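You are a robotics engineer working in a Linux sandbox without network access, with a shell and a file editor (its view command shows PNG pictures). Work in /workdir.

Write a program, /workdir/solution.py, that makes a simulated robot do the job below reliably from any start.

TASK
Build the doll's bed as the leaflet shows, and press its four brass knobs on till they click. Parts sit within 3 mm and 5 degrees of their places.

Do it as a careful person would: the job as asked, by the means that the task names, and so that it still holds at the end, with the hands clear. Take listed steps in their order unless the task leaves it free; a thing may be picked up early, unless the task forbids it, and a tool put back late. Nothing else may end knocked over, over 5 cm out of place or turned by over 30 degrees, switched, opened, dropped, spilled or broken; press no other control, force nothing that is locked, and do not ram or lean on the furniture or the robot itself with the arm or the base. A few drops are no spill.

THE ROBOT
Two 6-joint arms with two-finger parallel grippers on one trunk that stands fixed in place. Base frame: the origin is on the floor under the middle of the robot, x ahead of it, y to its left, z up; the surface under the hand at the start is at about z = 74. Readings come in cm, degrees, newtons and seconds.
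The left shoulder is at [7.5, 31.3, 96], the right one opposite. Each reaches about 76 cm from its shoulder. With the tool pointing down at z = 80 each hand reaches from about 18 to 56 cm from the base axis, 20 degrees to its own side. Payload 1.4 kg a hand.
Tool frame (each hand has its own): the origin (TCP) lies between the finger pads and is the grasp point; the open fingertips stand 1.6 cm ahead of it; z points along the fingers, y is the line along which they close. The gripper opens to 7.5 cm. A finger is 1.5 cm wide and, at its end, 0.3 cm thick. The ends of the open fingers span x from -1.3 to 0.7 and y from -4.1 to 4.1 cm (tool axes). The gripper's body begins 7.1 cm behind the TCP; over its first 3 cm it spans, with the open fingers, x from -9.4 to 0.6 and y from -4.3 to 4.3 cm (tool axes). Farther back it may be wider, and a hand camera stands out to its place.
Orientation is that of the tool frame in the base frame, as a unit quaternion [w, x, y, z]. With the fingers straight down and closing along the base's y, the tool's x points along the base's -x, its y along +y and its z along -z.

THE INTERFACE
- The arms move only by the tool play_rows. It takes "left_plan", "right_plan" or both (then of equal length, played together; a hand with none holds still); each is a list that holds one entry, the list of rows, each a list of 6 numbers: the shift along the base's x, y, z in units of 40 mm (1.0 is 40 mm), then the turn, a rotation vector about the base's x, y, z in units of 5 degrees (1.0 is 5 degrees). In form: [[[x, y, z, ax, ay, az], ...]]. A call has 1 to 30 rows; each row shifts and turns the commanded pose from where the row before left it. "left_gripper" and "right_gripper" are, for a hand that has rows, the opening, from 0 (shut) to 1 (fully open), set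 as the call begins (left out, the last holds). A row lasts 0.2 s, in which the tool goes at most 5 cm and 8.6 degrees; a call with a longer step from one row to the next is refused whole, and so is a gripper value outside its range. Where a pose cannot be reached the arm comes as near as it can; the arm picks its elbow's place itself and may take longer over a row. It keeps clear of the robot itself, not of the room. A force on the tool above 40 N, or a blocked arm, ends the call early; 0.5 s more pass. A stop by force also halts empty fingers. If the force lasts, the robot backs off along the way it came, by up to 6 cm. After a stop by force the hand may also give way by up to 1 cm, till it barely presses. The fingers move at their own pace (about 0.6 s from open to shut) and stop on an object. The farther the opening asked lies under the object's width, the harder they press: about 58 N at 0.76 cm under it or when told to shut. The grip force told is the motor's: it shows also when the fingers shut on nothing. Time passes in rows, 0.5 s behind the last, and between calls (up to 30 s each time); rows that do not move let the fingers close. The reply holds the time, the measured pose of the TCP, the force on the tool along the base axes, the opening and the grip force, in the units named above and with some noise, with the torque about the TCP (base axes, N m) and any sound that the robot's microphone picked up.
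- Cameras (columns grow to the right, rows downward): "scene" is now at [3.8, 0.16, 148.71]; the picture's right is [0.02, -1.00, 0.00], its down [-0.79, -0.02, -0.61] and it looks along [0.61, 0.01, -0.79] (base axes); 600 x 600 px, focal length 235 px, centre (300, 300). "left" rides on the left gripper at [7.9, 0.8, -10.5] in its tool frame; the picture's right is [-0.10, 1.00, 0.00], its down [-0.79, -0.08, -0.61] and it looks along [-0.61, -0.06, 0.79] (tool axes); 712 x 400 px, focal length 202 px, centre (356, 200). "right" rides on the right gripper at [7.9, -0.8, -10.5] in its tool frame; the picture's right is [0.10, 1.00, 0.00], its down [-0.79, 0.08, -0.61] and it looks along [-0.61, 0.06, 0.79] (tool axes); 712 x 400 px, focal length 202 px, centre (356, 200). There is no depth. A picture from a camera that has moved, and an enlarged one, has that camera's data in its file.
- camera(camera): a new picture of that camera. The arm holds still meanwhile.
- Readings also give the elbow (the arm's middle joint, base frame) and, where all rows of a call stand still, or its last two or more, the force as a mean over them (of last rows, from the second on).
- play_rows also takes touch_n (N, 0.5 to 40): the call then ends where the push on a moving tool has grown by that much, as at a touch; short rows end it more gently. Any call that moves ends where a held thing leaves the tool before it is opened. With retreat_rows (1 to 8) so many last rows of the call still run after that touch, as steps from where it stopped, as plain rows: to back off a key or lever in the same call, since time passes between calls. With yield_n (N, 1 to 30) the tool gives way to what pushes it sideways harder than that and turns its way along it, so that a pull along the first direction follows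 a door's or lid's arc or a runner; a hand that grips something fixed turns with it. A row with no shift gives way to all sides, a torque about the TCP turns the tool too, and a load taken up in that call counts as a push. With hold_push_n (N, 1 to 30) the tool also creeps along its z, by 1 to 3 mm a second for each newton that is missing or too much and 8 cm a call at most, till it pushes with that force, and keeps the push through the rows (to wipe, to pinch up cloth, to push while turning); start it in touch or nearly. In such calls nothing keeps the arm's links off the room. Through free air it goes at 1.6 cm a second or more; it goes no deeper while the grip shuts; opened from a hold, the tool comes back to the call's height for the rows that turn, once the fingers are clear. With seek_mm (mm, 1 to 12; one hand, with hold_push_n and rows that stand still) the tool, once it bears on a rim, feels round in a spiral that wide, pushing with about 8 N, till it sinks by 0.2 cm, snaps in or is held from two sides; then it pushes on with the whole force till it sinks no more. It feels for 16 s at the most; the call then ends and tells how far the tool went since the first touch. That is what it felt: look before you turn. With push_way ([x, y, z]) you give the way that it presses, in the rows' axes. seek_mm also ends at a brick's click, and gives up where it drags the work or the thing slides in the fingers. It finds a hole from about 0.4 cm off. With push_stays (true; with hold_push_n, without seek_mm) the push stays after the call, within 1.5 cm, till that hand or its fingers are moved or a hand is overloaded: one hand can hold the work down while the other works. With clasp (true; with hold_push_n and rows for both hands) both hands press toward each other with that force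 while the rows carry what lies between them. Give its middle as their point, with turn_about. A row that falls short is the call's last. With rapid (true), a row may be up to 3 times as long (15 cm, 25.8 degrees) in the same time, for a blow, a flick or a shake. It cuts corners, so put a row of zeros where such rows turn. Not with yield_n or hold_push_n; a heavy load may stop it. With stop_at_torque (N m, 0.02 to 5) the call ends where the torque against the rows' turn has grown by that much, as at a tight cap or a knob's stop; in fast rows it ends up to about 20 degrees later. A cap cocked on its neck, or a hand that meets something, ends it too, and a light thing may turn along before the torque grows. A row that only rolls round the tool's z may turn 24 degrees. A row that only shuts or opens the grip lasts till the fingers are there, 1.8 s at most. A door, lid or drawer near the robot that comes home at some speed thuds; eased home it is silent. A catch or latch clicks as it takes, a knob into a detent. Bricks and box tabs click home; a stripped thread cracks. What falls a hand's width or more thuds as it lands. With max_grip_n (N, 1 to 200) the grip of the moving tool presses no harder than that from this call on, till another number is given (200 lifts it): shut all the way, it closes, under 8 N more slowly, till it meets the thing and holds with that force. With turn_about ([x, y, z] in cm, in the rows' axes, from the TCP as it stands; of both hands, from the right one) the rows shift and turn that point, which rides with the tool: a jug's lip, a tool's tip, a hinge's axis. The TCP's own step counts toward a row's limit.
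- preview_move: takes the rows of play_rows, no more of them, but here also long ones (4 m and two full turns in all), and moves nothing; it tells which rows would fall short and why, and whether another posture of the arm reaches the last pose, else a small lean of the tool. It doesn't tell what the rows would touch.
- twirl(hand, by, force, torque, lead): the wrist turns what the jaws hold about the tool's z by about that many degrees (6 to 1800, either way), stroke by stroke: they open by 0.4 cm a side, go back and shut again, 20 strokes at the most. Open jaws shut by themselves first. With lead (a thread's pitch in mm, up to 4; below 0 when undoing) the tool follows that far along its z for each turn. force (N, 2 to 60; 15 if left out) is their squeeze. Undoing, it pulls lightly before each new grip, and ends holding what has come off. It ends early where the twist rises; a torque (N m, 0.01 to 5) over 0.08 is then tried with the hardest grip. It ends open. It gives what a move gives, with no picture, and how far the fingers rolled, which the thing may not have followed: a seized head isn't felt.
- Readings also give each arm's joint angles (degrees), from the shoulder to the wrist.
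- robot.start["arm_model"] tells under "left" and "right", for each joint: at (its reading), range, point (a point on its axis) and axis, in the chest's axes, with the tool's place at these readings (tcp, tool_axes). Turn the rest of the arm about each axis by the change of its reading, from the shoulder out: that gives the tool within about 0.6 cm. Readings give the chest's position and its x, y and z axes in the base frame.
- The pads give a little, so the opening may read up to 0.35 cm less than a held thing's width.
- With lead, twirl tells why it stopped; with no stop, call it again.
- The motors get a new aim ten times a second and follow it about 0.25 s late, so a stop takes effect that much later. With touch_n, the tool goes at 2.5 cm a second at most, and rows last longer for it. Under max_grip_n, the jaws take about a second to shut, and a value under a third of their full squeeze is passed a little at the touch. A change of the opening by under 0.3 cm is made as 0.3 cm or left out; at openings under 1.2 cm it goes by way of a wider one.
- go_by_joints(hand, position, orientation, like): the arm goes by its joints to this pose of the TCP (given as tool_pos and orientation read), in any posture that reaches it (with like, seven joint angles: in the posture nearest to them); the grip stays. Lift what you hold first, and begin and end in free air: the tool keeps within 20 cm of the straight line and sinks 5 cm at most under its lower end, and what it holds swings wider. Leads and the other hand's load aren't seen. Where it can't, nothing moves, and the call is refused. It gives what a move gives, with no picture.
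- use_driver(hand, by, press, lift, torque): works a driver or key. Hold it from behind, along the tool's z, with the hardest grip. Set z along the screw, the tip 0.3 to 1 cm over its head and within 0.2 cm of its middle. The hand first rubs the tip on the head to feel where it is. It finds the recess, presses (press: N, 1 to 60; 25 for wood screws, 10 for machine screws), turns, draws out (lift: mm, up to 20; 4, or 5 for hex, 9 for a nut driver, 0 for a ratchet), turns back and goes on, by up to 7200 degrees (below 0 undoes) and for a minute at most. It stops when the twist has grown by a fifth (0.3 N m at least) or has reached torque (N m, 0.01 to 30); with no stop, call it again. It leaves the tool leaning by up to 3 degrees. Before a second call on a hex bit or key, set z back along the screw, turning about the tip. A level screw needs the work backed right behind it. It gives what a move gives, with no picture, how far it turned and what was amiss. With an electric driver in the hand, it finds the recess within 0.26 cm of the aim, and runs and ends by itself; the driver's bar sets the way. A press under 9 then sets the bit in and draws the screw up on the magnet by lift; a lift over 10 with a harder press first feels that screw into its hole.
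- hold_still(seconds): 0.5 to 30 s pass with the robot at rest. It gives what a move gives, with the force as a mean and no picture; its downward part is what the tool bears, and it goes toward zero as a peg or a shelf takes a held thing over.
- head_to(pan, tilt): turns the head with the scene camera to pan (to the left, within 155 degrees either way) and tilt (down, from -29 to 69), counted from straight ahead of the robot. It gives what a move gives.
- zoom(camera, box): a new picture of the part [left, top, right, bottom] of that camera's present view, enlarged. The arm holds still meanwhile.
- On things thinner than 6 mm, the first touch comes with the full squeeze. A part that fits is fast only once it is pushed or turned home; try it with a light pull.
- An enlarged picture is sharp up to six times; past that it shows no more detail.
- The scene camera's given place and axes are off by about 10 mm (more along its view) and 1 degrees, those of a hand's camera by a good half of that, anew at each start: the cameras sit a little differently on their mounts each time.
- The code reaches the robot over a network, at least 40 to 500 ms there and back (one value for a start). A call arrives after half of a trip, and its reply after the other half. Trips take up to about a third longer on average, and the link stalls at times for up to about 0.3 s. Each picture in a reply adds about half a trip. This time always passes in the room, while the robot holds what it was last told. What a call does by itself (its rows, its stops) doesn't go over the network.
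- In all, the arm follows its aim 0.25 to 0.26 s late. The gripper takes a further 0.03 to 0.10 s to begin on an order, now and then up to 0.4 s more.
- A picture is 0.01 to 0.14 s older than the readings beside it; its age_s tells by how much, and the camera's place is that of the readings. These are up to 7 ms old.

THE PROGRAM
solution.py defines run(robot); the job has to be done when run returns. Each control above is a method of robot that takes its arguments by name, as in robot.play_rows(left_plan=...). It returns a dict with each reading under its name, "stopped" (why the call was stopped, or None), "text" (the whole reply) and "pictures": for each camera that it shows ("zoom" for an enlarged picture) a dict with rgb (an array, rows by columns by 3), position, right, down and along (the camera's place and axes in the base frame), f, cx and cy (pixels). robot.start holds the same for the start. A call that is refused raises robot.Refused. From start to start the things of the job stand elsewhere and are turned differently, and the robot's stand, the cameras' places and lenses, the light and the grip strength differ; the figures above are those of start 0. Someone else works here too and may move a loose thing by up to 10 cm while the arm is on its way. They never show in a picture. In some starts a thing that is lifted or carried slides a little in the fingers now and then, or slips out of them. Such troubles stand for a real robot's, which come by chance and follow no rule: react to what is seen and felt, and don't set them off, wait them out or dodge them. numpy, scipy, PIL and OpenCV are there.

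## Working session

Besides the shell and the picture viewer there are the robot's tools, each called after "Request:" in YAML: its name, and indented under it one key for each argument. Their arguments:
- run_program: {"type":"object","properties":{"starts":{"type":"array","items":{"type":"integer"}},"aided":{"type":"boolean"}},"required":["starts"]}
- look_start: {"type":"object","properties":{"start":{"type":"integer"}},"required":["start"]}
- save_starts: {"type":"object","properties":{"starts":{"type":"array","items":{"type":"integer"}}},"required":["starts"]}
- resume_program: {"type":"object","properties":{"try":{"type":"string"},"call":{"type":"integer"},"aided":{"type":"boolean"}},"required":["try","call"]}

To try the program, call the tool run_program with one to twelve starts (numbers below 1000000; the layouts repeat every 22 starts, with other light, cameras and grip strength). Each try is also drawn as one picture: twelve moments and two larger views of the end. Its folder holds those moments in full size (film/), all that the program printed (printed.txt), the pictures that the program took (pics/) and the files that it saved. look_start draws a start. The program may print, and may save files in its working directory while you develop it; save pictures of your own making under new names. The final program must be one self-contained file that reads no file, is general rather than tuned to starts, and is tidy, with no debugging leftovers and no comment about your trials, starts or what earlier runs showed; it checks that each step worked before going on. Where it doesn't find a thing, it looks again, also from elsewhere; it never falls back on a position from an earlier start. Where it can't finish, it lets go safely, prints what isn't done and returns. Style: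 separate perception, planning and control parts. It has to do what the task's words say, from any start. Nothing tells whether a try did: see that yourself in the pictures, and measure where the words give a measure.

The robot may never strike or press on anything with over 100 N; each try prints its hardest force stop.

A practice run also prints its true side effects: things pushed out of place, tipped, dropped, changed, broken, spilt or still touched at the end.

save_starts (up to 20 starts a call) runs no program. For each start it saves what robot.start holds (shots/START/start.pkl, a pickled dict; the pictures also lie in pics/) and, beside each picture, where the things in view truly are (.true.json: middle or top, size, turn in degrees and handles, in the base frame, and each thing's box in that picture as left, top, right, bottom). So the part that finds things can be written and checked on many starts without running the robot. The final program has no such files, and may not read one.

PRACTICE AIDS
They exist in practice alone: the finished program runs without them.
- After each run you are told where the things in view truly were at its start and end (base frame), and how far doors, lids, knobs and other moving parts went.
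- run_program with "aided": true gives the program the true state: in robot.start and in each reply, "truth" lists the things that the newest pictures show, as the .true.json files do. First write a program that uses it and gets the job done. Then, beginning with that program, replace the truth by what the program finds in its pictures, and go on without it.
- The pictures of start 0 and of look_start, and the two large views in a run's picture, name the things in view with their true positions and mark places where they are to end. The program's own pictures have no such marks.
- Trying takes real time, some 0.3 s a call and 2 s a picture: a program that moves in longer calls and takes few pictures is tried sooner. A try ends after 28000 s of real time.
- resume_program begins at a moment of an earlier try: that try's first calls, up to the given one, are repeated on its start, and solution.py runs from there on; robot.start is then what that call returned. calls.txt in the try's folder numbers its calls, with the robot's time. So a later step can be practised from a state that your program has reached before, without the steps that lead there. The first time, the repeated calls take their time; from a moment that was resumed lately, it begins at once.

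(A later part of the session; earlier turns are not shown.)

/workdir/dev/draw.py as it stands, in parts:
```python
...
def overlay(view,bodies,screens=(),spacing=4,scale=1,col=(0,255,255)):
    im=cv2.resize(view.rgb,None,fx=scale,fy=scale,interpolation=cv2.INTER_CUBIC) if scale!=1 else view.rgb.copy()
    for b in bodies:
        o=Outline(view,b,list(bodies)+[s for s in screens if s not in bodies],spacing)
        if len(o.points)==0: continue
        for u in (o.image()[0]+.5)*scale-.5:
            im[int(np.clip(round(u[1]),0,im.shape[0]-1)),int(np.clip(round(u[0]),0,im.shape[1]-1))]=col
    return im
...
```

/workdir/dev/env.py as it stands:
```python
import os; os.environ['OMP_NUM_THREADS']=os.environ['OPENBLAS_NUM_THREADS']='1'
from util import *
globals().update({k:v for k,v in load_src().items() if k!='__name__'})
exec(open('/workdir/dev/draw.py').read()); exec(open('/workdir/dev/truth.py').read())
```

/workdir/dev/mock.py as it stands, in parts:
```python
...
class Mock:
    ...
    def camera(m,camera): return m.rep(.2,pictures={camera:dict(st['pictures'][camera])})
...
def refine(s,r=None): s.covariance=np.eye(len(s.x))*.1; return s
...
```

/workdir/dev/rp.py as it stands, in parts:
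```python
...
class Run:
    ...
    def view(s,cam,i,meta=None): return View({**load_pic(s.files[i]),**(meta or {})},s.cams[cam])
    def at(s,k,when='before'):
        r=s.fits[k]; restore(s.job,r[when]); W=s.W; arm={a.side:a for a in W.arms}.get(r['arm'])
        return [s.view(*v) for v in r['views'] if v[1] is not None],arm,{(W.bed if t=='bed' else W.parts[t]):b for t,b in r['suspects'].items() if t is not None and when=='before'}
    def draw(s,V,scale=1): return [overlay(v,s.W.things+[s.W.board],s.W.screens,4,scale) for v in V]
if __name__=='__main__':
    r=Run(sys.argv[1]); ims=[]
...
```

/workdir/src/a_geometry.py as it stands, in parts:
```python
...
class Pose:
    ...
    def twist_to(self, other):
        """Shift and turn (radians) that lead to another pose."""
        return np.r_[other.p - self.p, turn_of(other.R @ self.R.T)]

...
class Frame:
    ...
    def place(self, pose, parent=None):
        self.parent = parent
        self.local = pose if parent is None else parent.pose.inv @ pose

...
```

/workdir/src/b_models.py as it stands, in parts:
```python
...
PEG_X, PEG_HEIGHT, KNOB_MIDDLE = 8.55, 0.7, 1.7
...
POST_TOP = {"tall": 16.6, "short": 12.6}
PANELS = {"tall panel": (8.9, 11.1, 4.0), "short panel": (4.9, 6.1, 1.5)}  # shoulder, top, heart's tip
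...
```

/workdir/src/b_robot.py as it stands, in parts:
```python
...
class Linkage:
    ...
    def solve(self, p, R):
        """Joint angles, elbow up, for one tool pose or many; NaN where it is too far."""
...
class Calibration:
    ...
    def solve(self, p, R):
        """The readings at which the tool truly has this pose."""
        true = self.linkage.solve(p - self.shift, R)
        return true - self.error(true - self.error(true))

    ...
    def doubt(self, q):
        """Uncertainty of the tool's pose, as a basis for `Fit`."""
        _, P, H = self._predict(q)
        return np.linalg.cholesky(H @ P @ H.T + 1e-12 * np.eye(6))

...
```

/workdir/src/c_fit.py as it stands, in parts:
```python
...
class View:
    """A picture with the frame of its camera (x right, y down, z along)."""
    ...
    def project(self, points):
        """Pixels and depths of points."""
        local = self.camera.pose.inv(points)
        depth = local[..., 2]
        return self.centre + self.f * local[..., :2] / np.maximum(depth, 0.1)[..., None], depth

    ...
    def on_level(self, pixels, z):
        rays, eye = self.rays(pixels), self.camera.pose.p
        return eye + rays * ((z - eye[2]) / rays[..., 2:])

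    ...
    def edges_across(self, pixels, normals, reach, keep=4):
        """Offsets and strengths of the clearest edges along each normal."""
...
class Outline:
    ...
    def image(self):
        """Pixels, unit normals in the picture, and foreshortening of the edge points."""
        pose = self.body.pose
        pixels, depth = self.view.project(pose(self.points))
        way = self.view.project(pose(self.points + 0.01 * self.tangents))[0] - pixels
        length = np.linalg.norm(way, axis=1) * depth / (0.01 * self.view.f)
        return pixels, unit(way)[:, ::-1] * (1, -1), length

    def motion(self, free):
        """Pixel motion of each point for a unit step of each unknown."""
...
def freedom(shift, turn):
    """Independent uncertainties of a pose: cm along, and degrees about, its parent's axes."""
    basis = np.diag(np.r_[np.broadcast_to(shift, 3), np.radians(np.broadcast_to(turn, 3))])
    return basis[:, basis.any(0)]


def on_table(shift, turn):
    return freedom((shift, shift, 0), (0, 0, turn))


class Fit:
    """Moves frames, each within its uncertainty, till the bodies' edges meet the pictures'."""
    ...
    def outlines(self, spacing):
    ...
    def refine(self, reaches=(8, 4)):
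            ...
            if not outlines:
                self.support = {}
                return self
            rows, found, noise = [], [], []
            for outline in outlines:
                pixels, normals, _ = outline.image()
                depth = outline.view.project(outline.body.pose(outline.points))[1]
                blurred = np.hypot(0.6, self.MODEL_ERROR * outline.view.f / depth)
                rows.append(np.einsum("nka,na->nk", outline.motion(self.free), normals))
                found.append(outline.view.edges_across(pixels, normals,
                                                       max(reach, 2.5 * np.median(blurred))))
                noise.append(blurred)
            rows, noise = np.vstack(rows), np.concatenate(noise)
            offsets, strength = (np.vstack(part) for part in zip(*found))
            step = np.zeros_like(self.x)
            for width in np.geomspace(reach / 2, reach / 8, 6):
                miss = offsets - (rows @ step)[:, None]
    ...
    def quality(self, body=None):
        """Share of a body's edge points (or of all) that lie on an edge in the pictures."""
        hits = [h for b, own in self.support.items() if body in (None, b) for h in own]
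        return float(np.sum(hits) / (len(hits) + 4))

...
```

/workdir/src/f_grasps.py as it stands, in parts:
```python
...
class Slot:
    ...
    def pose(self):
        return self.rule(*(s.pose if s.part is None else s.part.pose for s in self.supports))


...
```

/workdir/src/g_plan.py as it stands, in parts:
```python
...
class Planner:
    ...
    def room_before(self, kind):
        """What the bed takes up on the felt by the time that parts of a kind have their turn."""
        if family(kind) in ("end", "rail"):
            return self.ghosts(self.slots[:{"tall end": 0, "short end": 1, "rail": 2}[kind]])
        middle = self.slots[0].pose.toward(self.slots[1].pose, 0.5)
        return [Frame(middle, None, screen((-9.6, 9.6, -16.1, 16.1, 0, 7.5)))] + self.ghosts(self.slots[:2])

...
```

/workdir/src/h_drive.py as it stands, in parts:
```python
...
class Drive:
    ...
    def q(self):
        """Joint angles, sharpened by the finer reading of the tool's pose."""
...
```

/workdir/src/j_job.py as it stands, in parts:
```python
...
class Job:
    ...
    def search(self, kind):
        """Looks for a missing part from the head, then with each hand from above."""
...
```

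View /tmp/l.png

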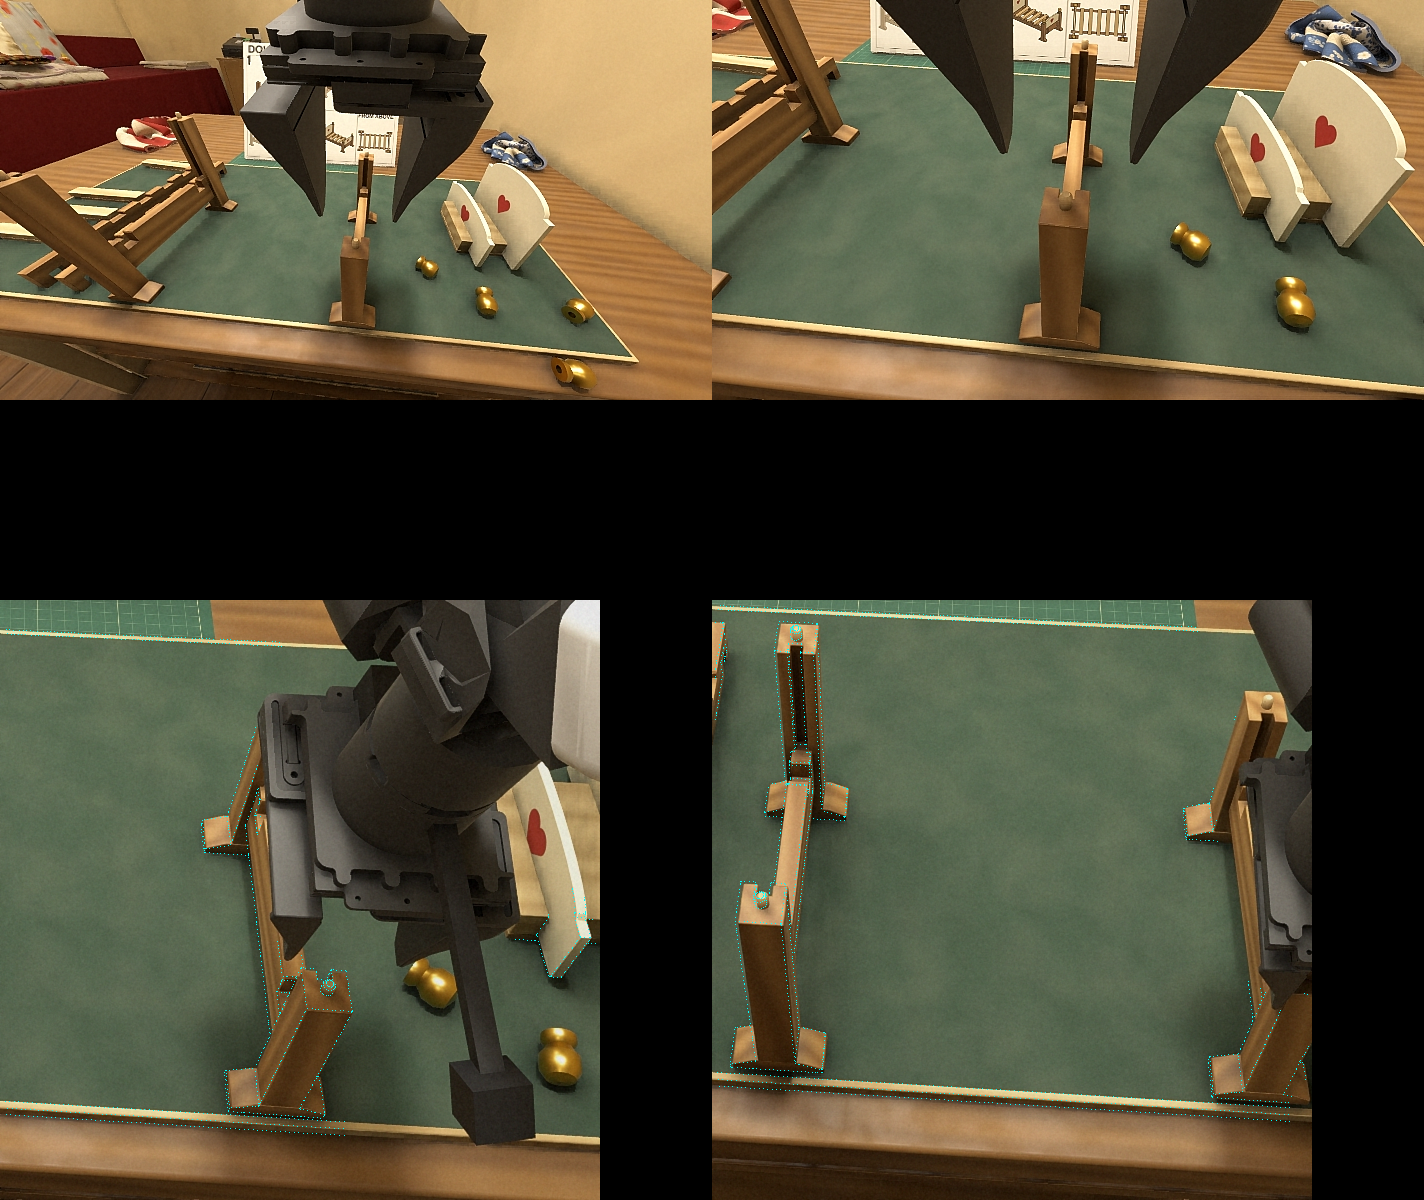

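```bash
cd /workdir; sed -i 's/o=Outline(view,b,list(bodies)+\[s for s in screens if s not in bodies\],spacing)/o=Outline(view,b,view.outside(list(bodies)+[s for s in screens if s not in bodies]),spacing)/' dev/draw.py
cat > /tmp/a.py <<'E'
import sys; sys.path.insert(0,'/workdir/dev')
from rp import *
for name in sys.argv[1:]:
  r=Run(name); print(name, r.st['pictures']['scene']['position'], r.st['pictures']['scene']['along'])
  for k,f in r.fits.items():
    if len(f['views'])>1 and k%2:
        V,a,S=r.at(k,'after'); v=V[-1]; W=r.W; c=v.on_level(v.size/2,75.); p0=v.project(c)[0]
        fit=Fit([v],[W.board]+[t for t in W.things if t.parent in(None,)],{W.scene:freedom(0,.2)},W.screens+W.things); fit.search(); fit.refine((5,3))
        m=f['views'][-1][2]
        print(k,'px',v.project(c)[0]-p0,'f',round(v.f),'q %.2f'%fit.quality(),m['position'],np.array(m['along'])*100,f['before']['readings']['chest position'],[a.q[:3].round() for a in W.arms])
E
python /tmp/a.py 012_start1 012_start17
```

```text
012_start1 [  4.22   0.45 149.28] [ 0.66  0.03 -0.75]
11 px [-0.12  0.11] f 1373 q 0.92 [  4.22   0.46 149.28] [ 66.11   3.42 -74.95] [0.01, 0.01, 96.0] [array([-41.,  14., 107.]), array([ -6., -36.,  85.])]
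15 px [1.24 0.21] f 1373 q 0.93 [  4.22   0.45 149.28] [ 66.11   3.42 -74.95] [0.01, 0.01, 96.0] [array([  5., -36.,  84.]), array([ 20.,  18., 109.])]
17 px [1.08 0.2 ] f 1373 q 0.91 [  4.22   0.45 149.28] [ 66.11   3.42 -74.95] [0.01, 0.01, 96.0] [array([  5., -36.,  84.]), array([ 20.,  14., 102.])]
19 px [1.23 0.24] f 1373 q 0.93 [  4.22   0.45 149.28] [ 66.11   3.42 -74.95] [0.01, 0.01, 96.0] [array([  6., -35.,  84.]), array([19., 29., 91.])]
21 px [1.45 0.23] f 1373 q 0.95 [  4.22   0.45 149.28] [ 66.11   3.42 -74.95] [0.01, 0.01, 96.0] [array([  6., -35.,  84.]), array([18., 31., 92.])]
23 px [0.26 0.13] f 1373 q 0.93 [  4.22   0.45 149.28] [ 66.11   3.42 -74.95] [0.01, 0.01, 96.0] [array([  6., -35.,  84.]), array([18., 28., 84.])]
25 px [1.48 0.23] f 1373 q 0.94 [  4.22   0.45 149.28] [ 66.11   3.42 -74.95] [0.01, 0.01, 96.0] [array([  5., -35.,  84.]), array([18., 30., 90.])]
27 px [1.14 0.24] f 1373 q 0.94 [  4.22   0.45 149.28] [ 66.11   3.42 -74.95] [0.01, 0.01, 96.0] [array([  5., -35.,  84.]), array([18., 31., 92.])]
29 px [0.22 0.14] f 1373 q 0.93 [  4.22   0.45 149.28] [ 66.11   3.42 -74.95] [0.01, 0.01, 96.0] [array([  5., -35.,  84.]), array([18., 28., 84.])]
31 px [0.96 0.22] f 1373 q 0.94 [  4.22   0.45 149.28] [ 66.11   3.42 -74.95] [0.01, 0.01, 96.0] [array([  5., -35.,  84.]), array([18., 29., 90.])]
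33 px [1.38 0.23] f 1373 q 0.94 [  4.22   0.45 149.28] [ 66.11   3.42 -74.95] [0.01, 0.01, 96.0] [array([  6., -35.,  84.]), array([18., 31., 91.])]
35 px [0.31 0.14] f 1373 q 0.93 [  4.22   0.45 149.28] [ 66.11   3.42 -74.95] [0.01, 0.01, 96.0] [array([  6., -35.,  84.]), array([18., 28., 84.])]
012_start17 [  3.52  -0.37 148.38] [ 0.58 -0.03 -0.81]
5 px [-1.97  0.24] f 1822 q 0.91 [  3.52  -0.37 148.38] [ 57.9   -2.63 -81.49] [0.02, -0.01, 96.01] [array([-33.,   9., 111.]), array([ -5., -36.,  85.])]
7 px [-1.17  0.17] f 1469 q 0.93 [  3.52  -0.37 148.38] [ 57.9   -2.63 -81.49] [0.02, -0.01, 96.01] [array([-33.,   6., 105.]), array([ -5., -36.,  85.])]
9 px [-0.84  0.33] f 1822 q 0.91 [  3.52  -0.37 148.38] [ 57.9   -2.63 -81.49] [0.02, -0.01, 96.01] [array([  5., -36.,  84.]), array([58., 42., 45.])]
11 px [0.22 2.13] f 1822 q 0.92 [  3.52  -0.37 148.38] [ 57.9   -2.63 -81.49] [0.02, -0.01, 96.01] [array([  5., -36.,  84.]), array([58., 42., 53.])]
13 px [-0.02  2.14] f 1822 q 0.93 [  3.52  -0.37 148.38] [ 57.9   -2.63 -81.49] [0.02, -0.01, 96.01] [array([  5., -36.,  84.]), array([58., 42., 53.])]
15 px [-0.03  2.01] f 1822 q 0.93 [  3.52  -0.37 148.38] [ 57.9   -2.63 -81.49] [0.02, -0.01, 96.01] [array([  5., -36.,  85.]), array([58., 42., 53.])]
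17 px [-0.33  2.17] f 1822 q 0.93 [  3.52  -0.37 148.38] [ 57.9   -2.63 -81.49] [0.02, -0.01, 96.01] [array([  5., -36.,  85.]), array([58., 41., 53.])]
19 px [-0.46  2.  ] f 1822 q 0.93 [  3.52  -0.37 148.38] [ 57.9   -2.63 -81.49] [0.02, -0.01, 96.01] [array([  5., -36.,  85.]), array([58., 42., 53.])]
21 px [-0.17  1.71] f 1822 q 0.92 [  3.52  -0.37 148.38] [ 57.9   -2.63 -81.49] [0.02, -0.01, 96.01] [array([  5., -36.,  85.]), array([58., 43., 49.])]
23 px [0.37 1.63] f 1822 q 0.89 [  3.52  -0.37 148.38] [ 57.9   -2.63 -81.49] [0.02, -0.01, 96.01] [array([  5., -35.,  85.]), array([58., 42., 52.])]
25 px [-0.42  1.9 ] f 1822 q 0.93 [  3.52  -0.37 148.38] [ 57.9   -2.63 -81.49] [0.02, -0.01, 96.01] [array([  5., -35.,  85.]), array([58., 41., 54.])]
27 px [-0.38  1.39] f 1752 q 0.88 [  3.52  -0.37 148.38] [ 57.9   -2.63 -81.49] [0.02, -0.01, 96.01] [array([  5., -35.,  85.]), array([58., 39., 66.])]
29 px [-1.71  0.58] f 1822 q 0.93 [  3.52  -0.37 148.38] [ 57.9   -2.63 -81.49] [0.02, -0.01, 96.01] [array([-27.,  25.,  59.]), array([ -4., -36.,  85.])]
31 px [-1.58  0.73] f 1822 q 0.93 [  3.52  -0.37 148.38] [ 57.9   -2.63 -81.49] [0.02, -0.01, 96.01] [array([-27.,  25.,  67.]), array([ -4., -36.,  85.])]
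33 px [-0.97  0.79] f 1752 q 0.93 [  3.52  -0.37 148.38] [ 57.9   -2.63 -81.49] [0.02, -0.01, 96.01] [array([-27.,  23.,  79.]), array([ -4., -36.,  85.])]
```

```bash
cd /workdir; cat > /tmp/a.py <<'E'
import sys; sys.path.insert(0,'/workdir/dev')
from rp import *
r=Run('012_start1'); V,a,S=r.at(17,'after'); im=r.draw(V[:1],3)[0][::-1,::-1]
Image.fromarray(im[280:1200,0:1750]).save('/tmp/l.png')
E
python /tmp/a.py
```

```text
(no output)
```

View /tmp/l.png

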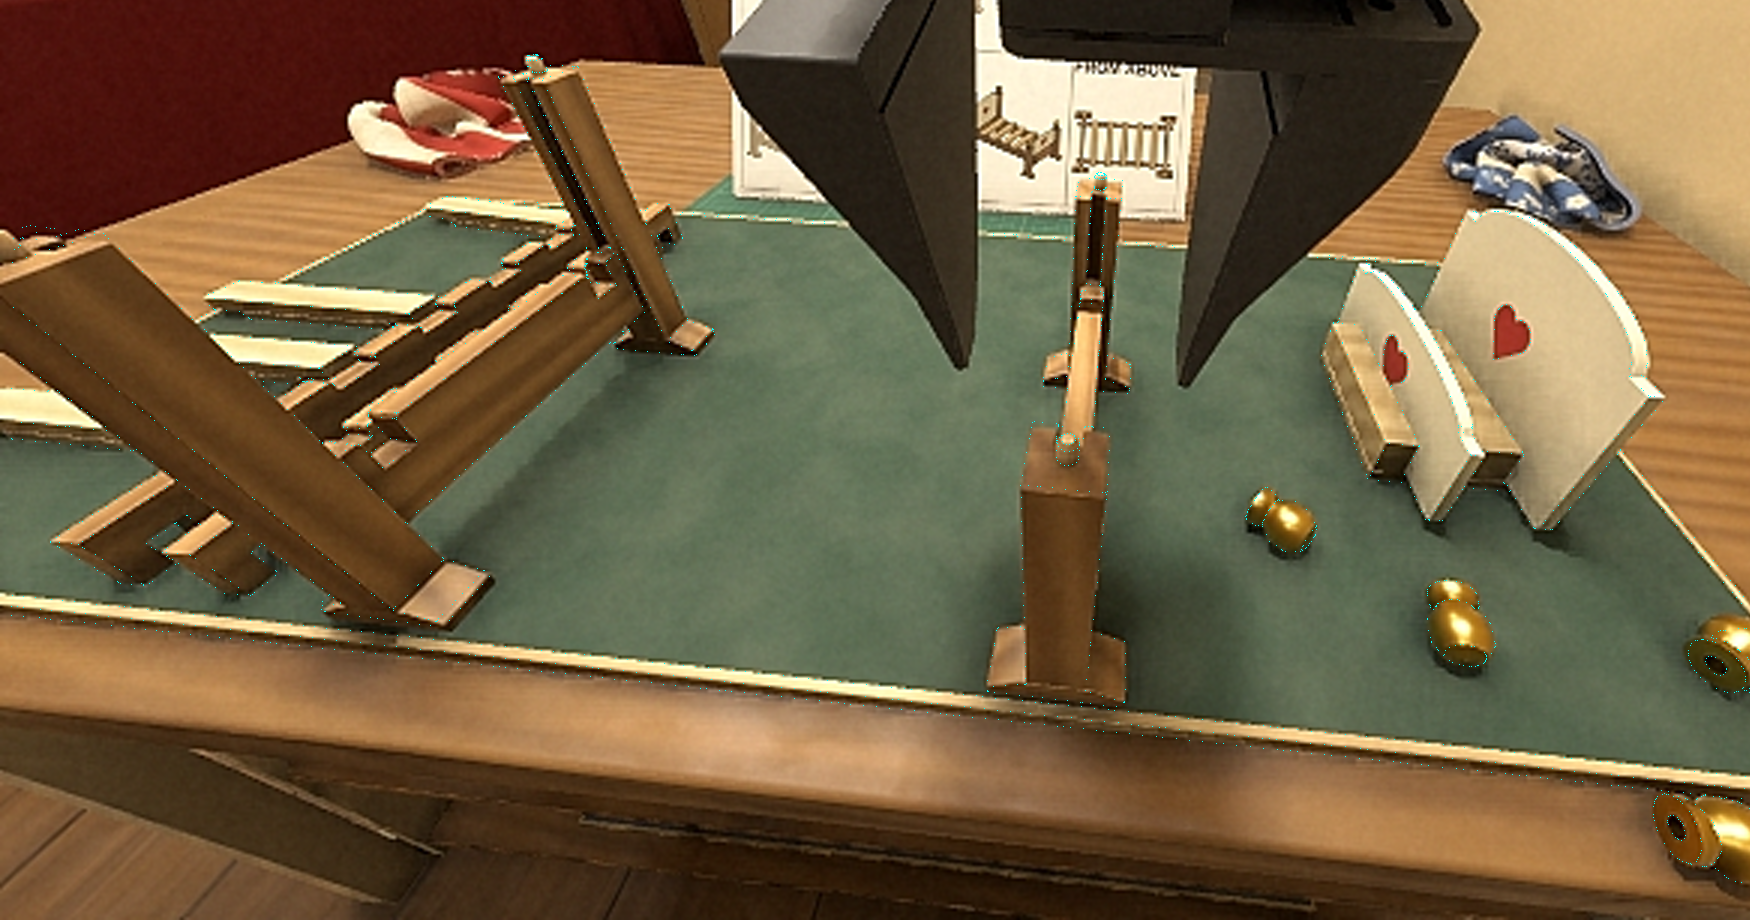

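```bash
cd /workdir; cat > /tmp/a.py <<'E'
import sys; sys.path.insert(0,'/workdir/dev')
from rp import *
mode=sys.argv[1]
oi=View.__init__
def init(s,p,c):
    oi(s,p,c)
    if mode!='log':
        g=float(mode); x=(s.rgb.astype(np.float32)+24)/128; s.smooth=cv2.GaussianBlur(x**g/g,(0,0),.9)
View.__init__=init
def extra(fit):
    A=[];b=[];w=[]
    for o in fit.outlines(fit.spacing):
        px,n,_=o.image(); v=o.view; off,st=v.edges_across(px,n,3); like=st*np.exp(-.5*off**2/1.); like/=like.sum(1,keepdims=True)+.25
        r=(px-v.centre)/v.f; rn=np.sum(r*n,1)*v.f
        g=[cv2.remap(v.log,(px+k*n)[None].astype(np.float32),None,cv2.INTER_LINEAR)[0].mean(1) for k in(-2,2)]
        A.append(np.c_[np.einsum('nka,na->nk',o.motion(fit.free),n),rn*.01,rn*np.sum(r*r,1)*.01,n*2,g[0]-g[1]]); w.append(like.sum(1)); b.append((like*off).sum(1)/(like.sum(1)+1e-9))
    A=np.vstack(A);b=np.concatenate(b);w=np.concatenate(w)/.36
    k=len(fit.x); N=A.T@(A*w[:,None])+np.eye(k+5); p=A.T@(w*b)-np.r_[fit.x,np.zeros(5)]
    S=N[k:,k:]-N[k:,:k]@np.linalg.solve(N[:k,:k],N[:k,k:]); q=p[k:]-N[k:,:k]@np.linalg.solve(N[:k,:k],p[:k])
    return S,q,np.sqrt(np.sum(w*b*b)/w.sum())
for name,ks in(('012_start1',range(13,36)),('012_start0',range(16,32)),('012_start17',range(9,26))):
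    r=Run(name); S=0;q=0;E=[];rms=[]
    for k in ks:
        if k not in r.fits: continue
        V,a,_=r.at(k,'after'); W=r.W; t=[p for p in W.parts if p.kind=='tall end'][0]
        if not t.built: continue
        t.place(t.pose); free={p:p.doubt for p in W.things}; free[t]=on_table(.3,1); free[a.tool]=freedom(.3,.5)
        f=Fit(V[:1],W.things+[W.board],free,W.screens,6).refine((4,3,3)); s_,q_,e=extra(f); S=S+s_; q=q+q_; rms.append(e); E.append([*t.pose.p[:2],t.pose.yaw])
    E=np.array(E); print(mode,name,'f%,k1%,cx,cy,bias',np.linalg.solve(S,q)*[1,1,2,2,1],'rms %.2f'%np.mean(rms),'tall',E.mean(0),E.std(0))
E
for m in log 1 2; do python /tmp/a.py $m; done
```

```text
log 012_start1 f%,k1%,cx,cy,bias [-0.22 -0.05 -0.21  0.62  0.04] rms 0.50 tall [46.56  7.61 -2.  ] [0.04 0.06 0.15]
log 012_start0 f%,k1%,cx,cy,bias [-0.22 -0.05  0.24  0.36  0.02] rms 0.51 tall [42.21 10.61 -0.61] [0.07 0.08 0.58]
log 012_start17 f%,k1%,cx,cy,bias [-0.33 -0.18 -0.28  0.8   0.22] rms 0.60 tall [45.   10.75 -0.05] [0.18 0.06 0.5 ]
1 012_start1 f%,k1%,cx,cy,bias [-0.25 -0.04 -0.12  0.73  0.02] rms 0.52 tall [46.56  7.58 -1.96] [0.04 0.08 0.12]
1 012_start0 f%,k1%,cx,cy,bias [-0.25 -0.08  0.26  0.52  0.01] rms 0.52 tall [42.2  10.6  -0.57] [0.07 0.07 0.56]
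1 012_start17 f%,k1%,cx,cy,bias [-0.29 -0.16 -0.27  0.71  0.06] rms 0.59 tall [45.03 10.73 -0.01] [0.19 0.06 0.52]
2 012_start1 f%,k1%,cx,cy,bias [-0.23 -0.04 -0.12  0.76 -0.01] rms 0.54 tall [46.55  7.57 -1.98] [0.05 0.08 0.08]
2 012_start0 f%,k1%,cx,cy,bias [-0.26 -0.09  0.28  0.6  -0.02] rms 0.55 tall [42.18 10.6  -0.53] [0.09 0.07 0.57]
2 012_start17 f%,k1%,cx,cy,bias [-0.17 -0.09 -0.2   0.47 -0.07] rms 0.59 tall [45.05 10.71  0.02] [0.19 0.06 0.51]
```

```bash
cd /workdir; cat >> dev/draw.py <<'E'
def resid(fit,view,scale=2,gain=6):
    im=cv2.resize(view.rgb,None,fx=scale,fy=scale,interpolation=cv2.INTER_CUBIC)
    for o in fit.outlines(fit.spacing):
        if o.view is view:
            px,n,_=o.image(); off,st=view.edges_across(px,n,3); like=st*np.exp(-.5*off**2/2.); k=like.argmax(1); i=np.arange(len(k))
            for p,nn,d,l in zip(px,n,off[i,k],like[i,k]):
                a=(p+.5)*scale-.5; b=a+nn*d*scale*gain
                if l>.1: cv2.line(im,tuple((a*16).astype(int)),tuple((b*16).astype(int)),(255,0,255),1,cv2.LINE_AA,4)
                cv2.circle(im,tuple((a*16).astype(int)),16,(0,255,255) if l>.1 else (255,0,0),-1,cv2.LINE_AA,4)
    return im
E
cat > /tmp/b.py <<'E'
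import sys; sys.path.insert(0,'/workdir/dev')
from rp import *
r=Run('012_start1'); V,a,S=r.at(16,'after'); W=r.W; tp=[p for p in W.parts if p.kind=='tall end'][0].pose
V,a,S=r.at(17,'after');t=[p for p in W.parts if p.kind=='tall end'][0]; print(tp.p,tp.yaw,t.pose.p,t.pose.yaw)
s=[p for p in W.parts if p.kind=='short end'][0]
for B in ([t],[s],[p for p in W.things if p.family in('panel','holder')],[t,s],[W.board]):
    V,a,S=r.at(17,'after');t=[p for p in W.parts if p.kind=='tall end'][0]; t.place(tp); B=[p for p in W.things+[W.board] if any(p.solid is b.solid for b in B)]; p0=a.camera.pose
    f=Fit(V[:1],B,{a.tool:freedom(.5,1.5)},W.screens+W.things,4).refine((4,3,3)); tw=p0.twist_to(a.camera.pose); print([getattr(b,'kind','board') for b in B],tw[:3],np.degrees(tw[3:]),f.quality())
V,a,S=r.at(17,'after');t=[p for p in W.parts if p.kind=='tall end'][0]; t.place(tp)
f=Fit(V[:1],W.things+[W.board],{a.tool:freedom(.1,.1)},W.screens,6)
Image.fromarray(resid(f,V[0],2.5,4)[::-1,::-1][230:]).save('/tmp/l.png')
E
python /tmp/b.py
```

```text
[46.43  7.34 74.9 ] -0.8635490701214 [46.61  7.61 74.9 ] -2.022734483377536
['tall end'] [ 0.21 -0.04  0.17] [-0.55  0.14  0.43] 0.8418471080934286
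['short end'] [-0.05 -0.02  0.5 ] [ 0.05  0.5  -0.03] 0.8470575494894228
['tall panel', 'short panel', 'holder'] [0.07 0.02 0.14] [ 0.13  0.16 -0.11] 0.9009784465744284
['tall end', 'short end'] [0.09 0.1  0.11] [-0.49  0.12  0.11] 0.8310740284224121
['board'] [-0.16 -0.04 -0.08] [ 0.05 -0.36  0.02] 0.9296617000408162
```

View /tmp/l.png

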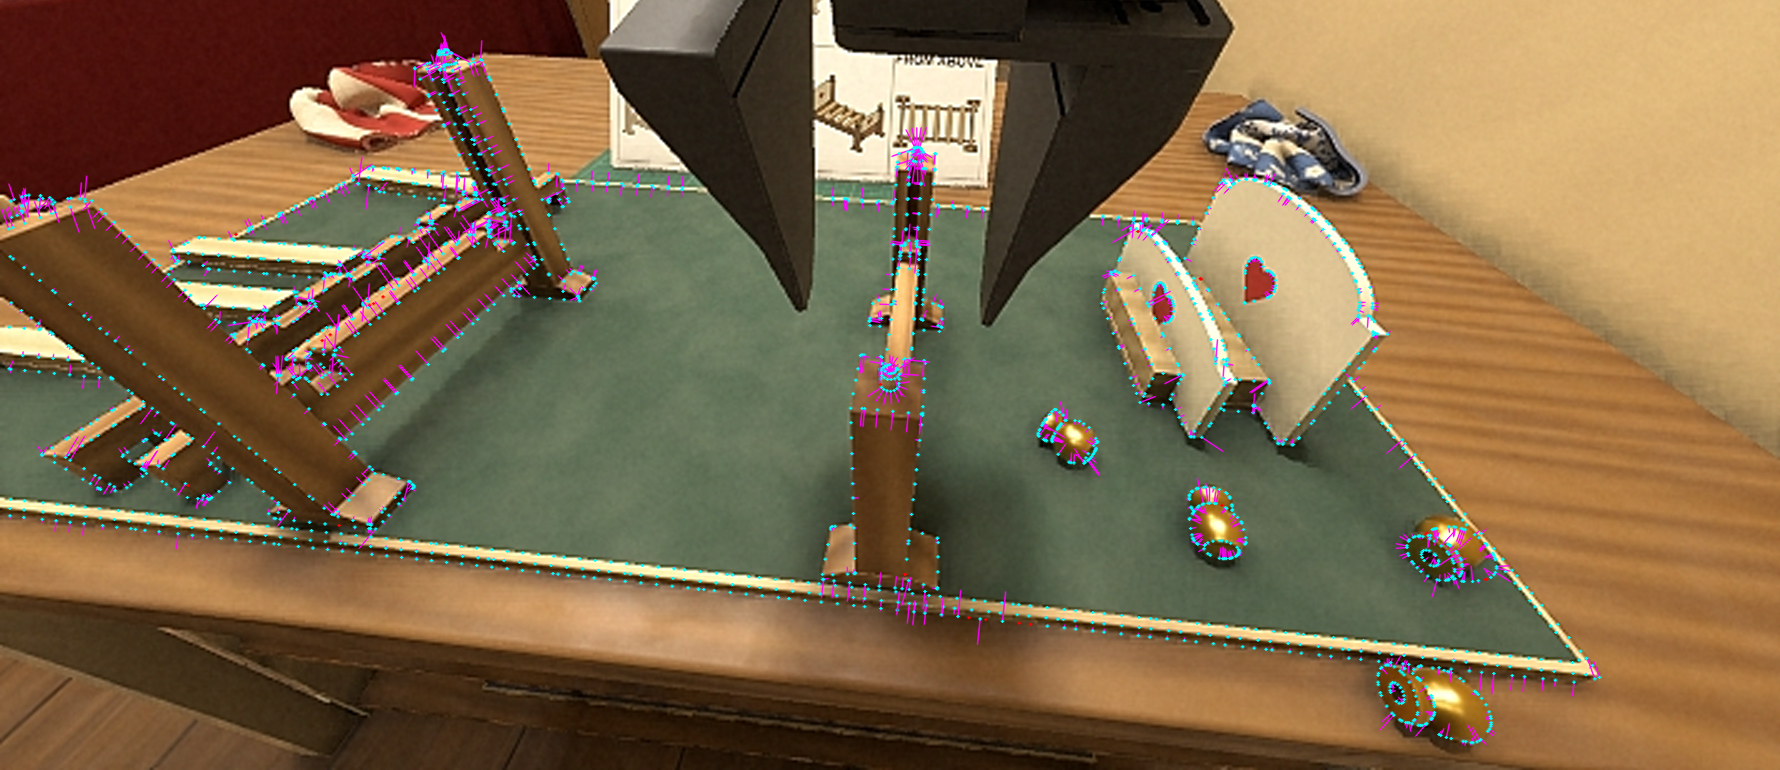

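```bash
cd /workdir; cat > dev/shape.py <<'E'
import sys; sys.path.insert(0,'/workdir/dev')
from rp import *
def kind_of(b): return getattr(b,'kind','board')
def shape_cols(kind,P):
    x,y,z=P.T; o=0*x; X=lambda m:np.c_[np.sign(x)*m,o,o]; Y=lambda m:np.c_[o,np.sign(y)*m,o]; Z=lambda m:np.c_[o,o,1.*m]
    if kind=='board':
        low=z<-.5; felt=(np.abs(x)<17.8)&(np.abs(y)<43.8); top=~low&~felt
        return {'b_feltx':X(felt),'b_felty':Y(felt),'b_outx':X(~felt),'b_outy':Y(~felt),'b_feltz':Z(felt),'b_topz':Z(top),'b_lowz':Z(low)}
    if kind.endswith('end'):
        k=kind[0]; ax=np.abs(x); ay=np.abs(y); top=POST_TOP[kind.split()[0]]
        return {k+'_top':Z(z>top-.01),'e_pegtop':Z(z>top+.5),'e_out':X(ax>9.59),'e_in':X(np.abs(ax-7.4)<.01),'e_peg':X((z>top+.001)|((np.hypot(ax-PEG_X,y)<.35)&(z>top-.01))),'e_posty':Y(np.abs(ay-1.1)<.01),'e_bary':Y(np.abs(ay-.6)<.01),'e_bartop':Z(np.abs(z-7.2)<.2),'e_barlow':Z(np.abs(z-3.2)<.01),'e_foot':Y(ay>2.59),'e_footz':Z(np.abs(z-.45)<.01),'e_groove':Y(np.abs(ay-.37)<.01),'e_notch':X((ax>5)&(ax<6.7)&(z>5.69)&(np.abs(np.abs(ax-5.8)-.75)<.1))}
    if kind=='rail': return {'r_len':np.c_[x/15.2,o,o],'r_w':Y(1),'r_top':Z(z>2.8)}
    if kind=='slat': return {'s_len':X(np.abs(x)>6.99),'s_w':Y(np.abs(y)>.99),'s_top':Z(z>1.49)}
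    if kind=='knob': return {'k_r':np.c_[x,y,o]/1.1,'k_base':Z(z<-1.2),'k_top':Z(z>.9)}
    if kind.endswith('panel'): return {'p_w':X(np.abs(x)>7.6),'p_t':Y(1),kind[0]+'p_top':Z(z>PANELS[kind][0]-.01)}
    return {}
NAMES=[n for k in['board','tall end','short end','rail','slat','knob','tall panel','short panel'] for n in shape_cols(k,np.zeros((1,3)))]; NAMES=list(dict.fromkeys(NAMES))+['hf%','hcx','hcy','sf%','grow']
def system(fit,W):
    A=[];b=[];w=[]
    for o in fit.outlines(fit.spacing):
        px,n,_=o.image(); v=o.view; off,st=v.edges_across(px,n,4); pose=o.body.pose; depth=v.project(pose(o.points))[1]; sg=np.hypot(.6,.03*v.f/depth)
        like=st*np.exp(-.5*off**2/(sg[:,None]**2+.4)); like/=like.sum(1,keepdims=True)+.25; E=np.zeros((len(px),len(NAMES)))
        for nm,d in shape_cols(kind_of(o.body),o.points).items(): E[:,NAMES.index(nm)]=np.sum((v.project(pose(o.points+.01*d))[0]-px)*n,1)*100*.1
        rn=np.sum((px-v.centre)*n,1)
        if v.camera is W.scene: E[:,-2]=rn*.001
        else: E[:,-5]=rn*.001; E[:,-4:-2]=n*v.f/202*.1
        g=[cv2.remap(v.log,(px+k*n)[None].astype(np.float32),None,cv2.INTER_LINEAR)[0].mean(1) for k in(-2,2)]; E[:,-1]=(g[0]-g[1])*.1
        A.append(np.c_[np.einsum('nka,na->nk',o.motion(fit.free),n),E]); w.append(like.sum(1)/sg**2); b.append((like*off).sum(1)/(like.sum(1)+1e-9))
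    A=np.vstack(A);b=np.concatenate(b);w=np.concatenate(w)/3; k=len(fit.x); N=A.T@(A*w[:,None]); N[:k,:k]+=np.eye(k); p=A.T@(w*b)
    return N[k:,k:]-N[k:,:k]@np.linalg.solve(N[:k,:k],N[:k,k:]),p[k:]-N[k:,:k]@np.linalg.solve(N[:k,:k],p[:k])
if __name__=='__main__':
    out=[]
    for name in sys.argv[1:]:
        r=Run(name); S=0;q=0
        for k in list(r.fits)[::2]:
            V,a,_=r.at(k,'after'); W=r.W
            if not V or not a: continue
            free={p:(p.doubt*2 if p.parent is a.tool or p.doubt[2].any() else on_table(.3,1.5)) for p in W.things}; free[a.tool]=freedom(.3,.5); free[W.scene]=freedom(.3,.2)
            f=Fit(V,W.things+[W.board],free,W.screens,7).refine((4,3))
            if f.quality()>.7: s_,q_=system(f,W); S=S+s_; q=q+q_
        out.append(np.linalg.solve(S+np.eye(len(q)),q)*.1)
    out=np.array(out)
    print('  '.join(f'{n} {m:+.3f}±{s:.3f}' for n,m,s in zip(NAMES,out.mean(0),out.std(0)/np.sqrt(len(out)-1))))
E
time python dev/shape.py 012_start{0,1,2,4,14,17,9,12}
```

```text
b_feltx +0.011±0.004  b_felty +0.002±0.011  b_outx +0.004±0.005  b_outy +0.044±0.016  b_feltz -0.003±0.009  b_topz -0.035±0.011  b_lowz -0.019±0.013  t_top -0.044±0.005  e_pegtop +0.020±0.003  e_out +0.006±0.005  e_in +0.021±0.003  e_peg -0.008±0.007  e_posty -0.008±0.001  e_bary -0.007±0.001  e_bartop +0.063±0.009  e_barlow +0.098±0.009  e_foot -0.011±0.002  e_footz -0.014±0.005  e_groove -0.002±0.003  e_notch -0.007±0.004  s_top -0.017±0.003  r_len +0.010±0.009  r_w -0.007±0.002  r_top -0.005±0.004  s_len +0.014±0.003  s_w -0.005±0.004  k_r -0.010±0.004  k_base +0.015±0.007  k_top -0.003±0.005  p_w -0.024±0.005  p_t +0.004±0.005  tp_top +0.046±0.011  sp_top +0.022±0.009  hf% -0.032±0.035  hcx -0.019±0.027  hcy +0.051±0.024  sf% +0.037±0.024  grow +0.227±0.042
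real	0m32.956s
user	0m32.008s
sys	0m0.321s
```

```bash
cd /workdir; wc -l src/*.py dev/*.py; ls runs | head -50; nproc; free -g
```

```text
   250 src/a_geometry.py
   110 src/b_models.py
   212 src/b_robot.py
   290 src/c_fit.py
   264 src/d_find.py
   235 src/e_world.py
   153 src/f_grasps.py
   360 src/g_plan.py
   128 src/h_drive.py
   290 src/i_hand.py
   129 src/j_job.py
    37 dev/base.py
    37 dev/draw.py
    58 dev/dry.py
     4 dev/env.py
   113 dev/harness.py
    36 dev/kin.py
    46 dev/mock.py
    14 dev/mont.py
    49 dev/param.py
    18 dev/rp.py
    43 dev/shape.py
    35 dev/state.py
     8 dev/surv.py
     7 dev/svy.py
    16 dev/truth.py
    12 dev/util.py
    18 dev/why.py
    14 dev/x_press.py
  2986 total
002_start0
003_start17
004_start0
005_start0
006_start0
007_start1
007_start12
007_start17
007_start18
008_start1
008_start17
009_start0
009_start1
009_start2
009_start3
009_start4
009_start5
009_start6
009_start7
009_start8
009_start9
010_start0
011_start1
011_start10
011_start12
011_start14
011_start17
011_start2
011_start3
011_start4
011_start5
011_start6
011_start7
011_start8
012_start0
012_start1
012_start12
012_start14
012_start17
012_start2
012_start3
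012_start4
012_start5
012_start7
012_start8
012_start9
2
               total        used        free      shared  buff/cache   available
Mem:               3           0           3           0           0           3
Swap:              0           0           0
```

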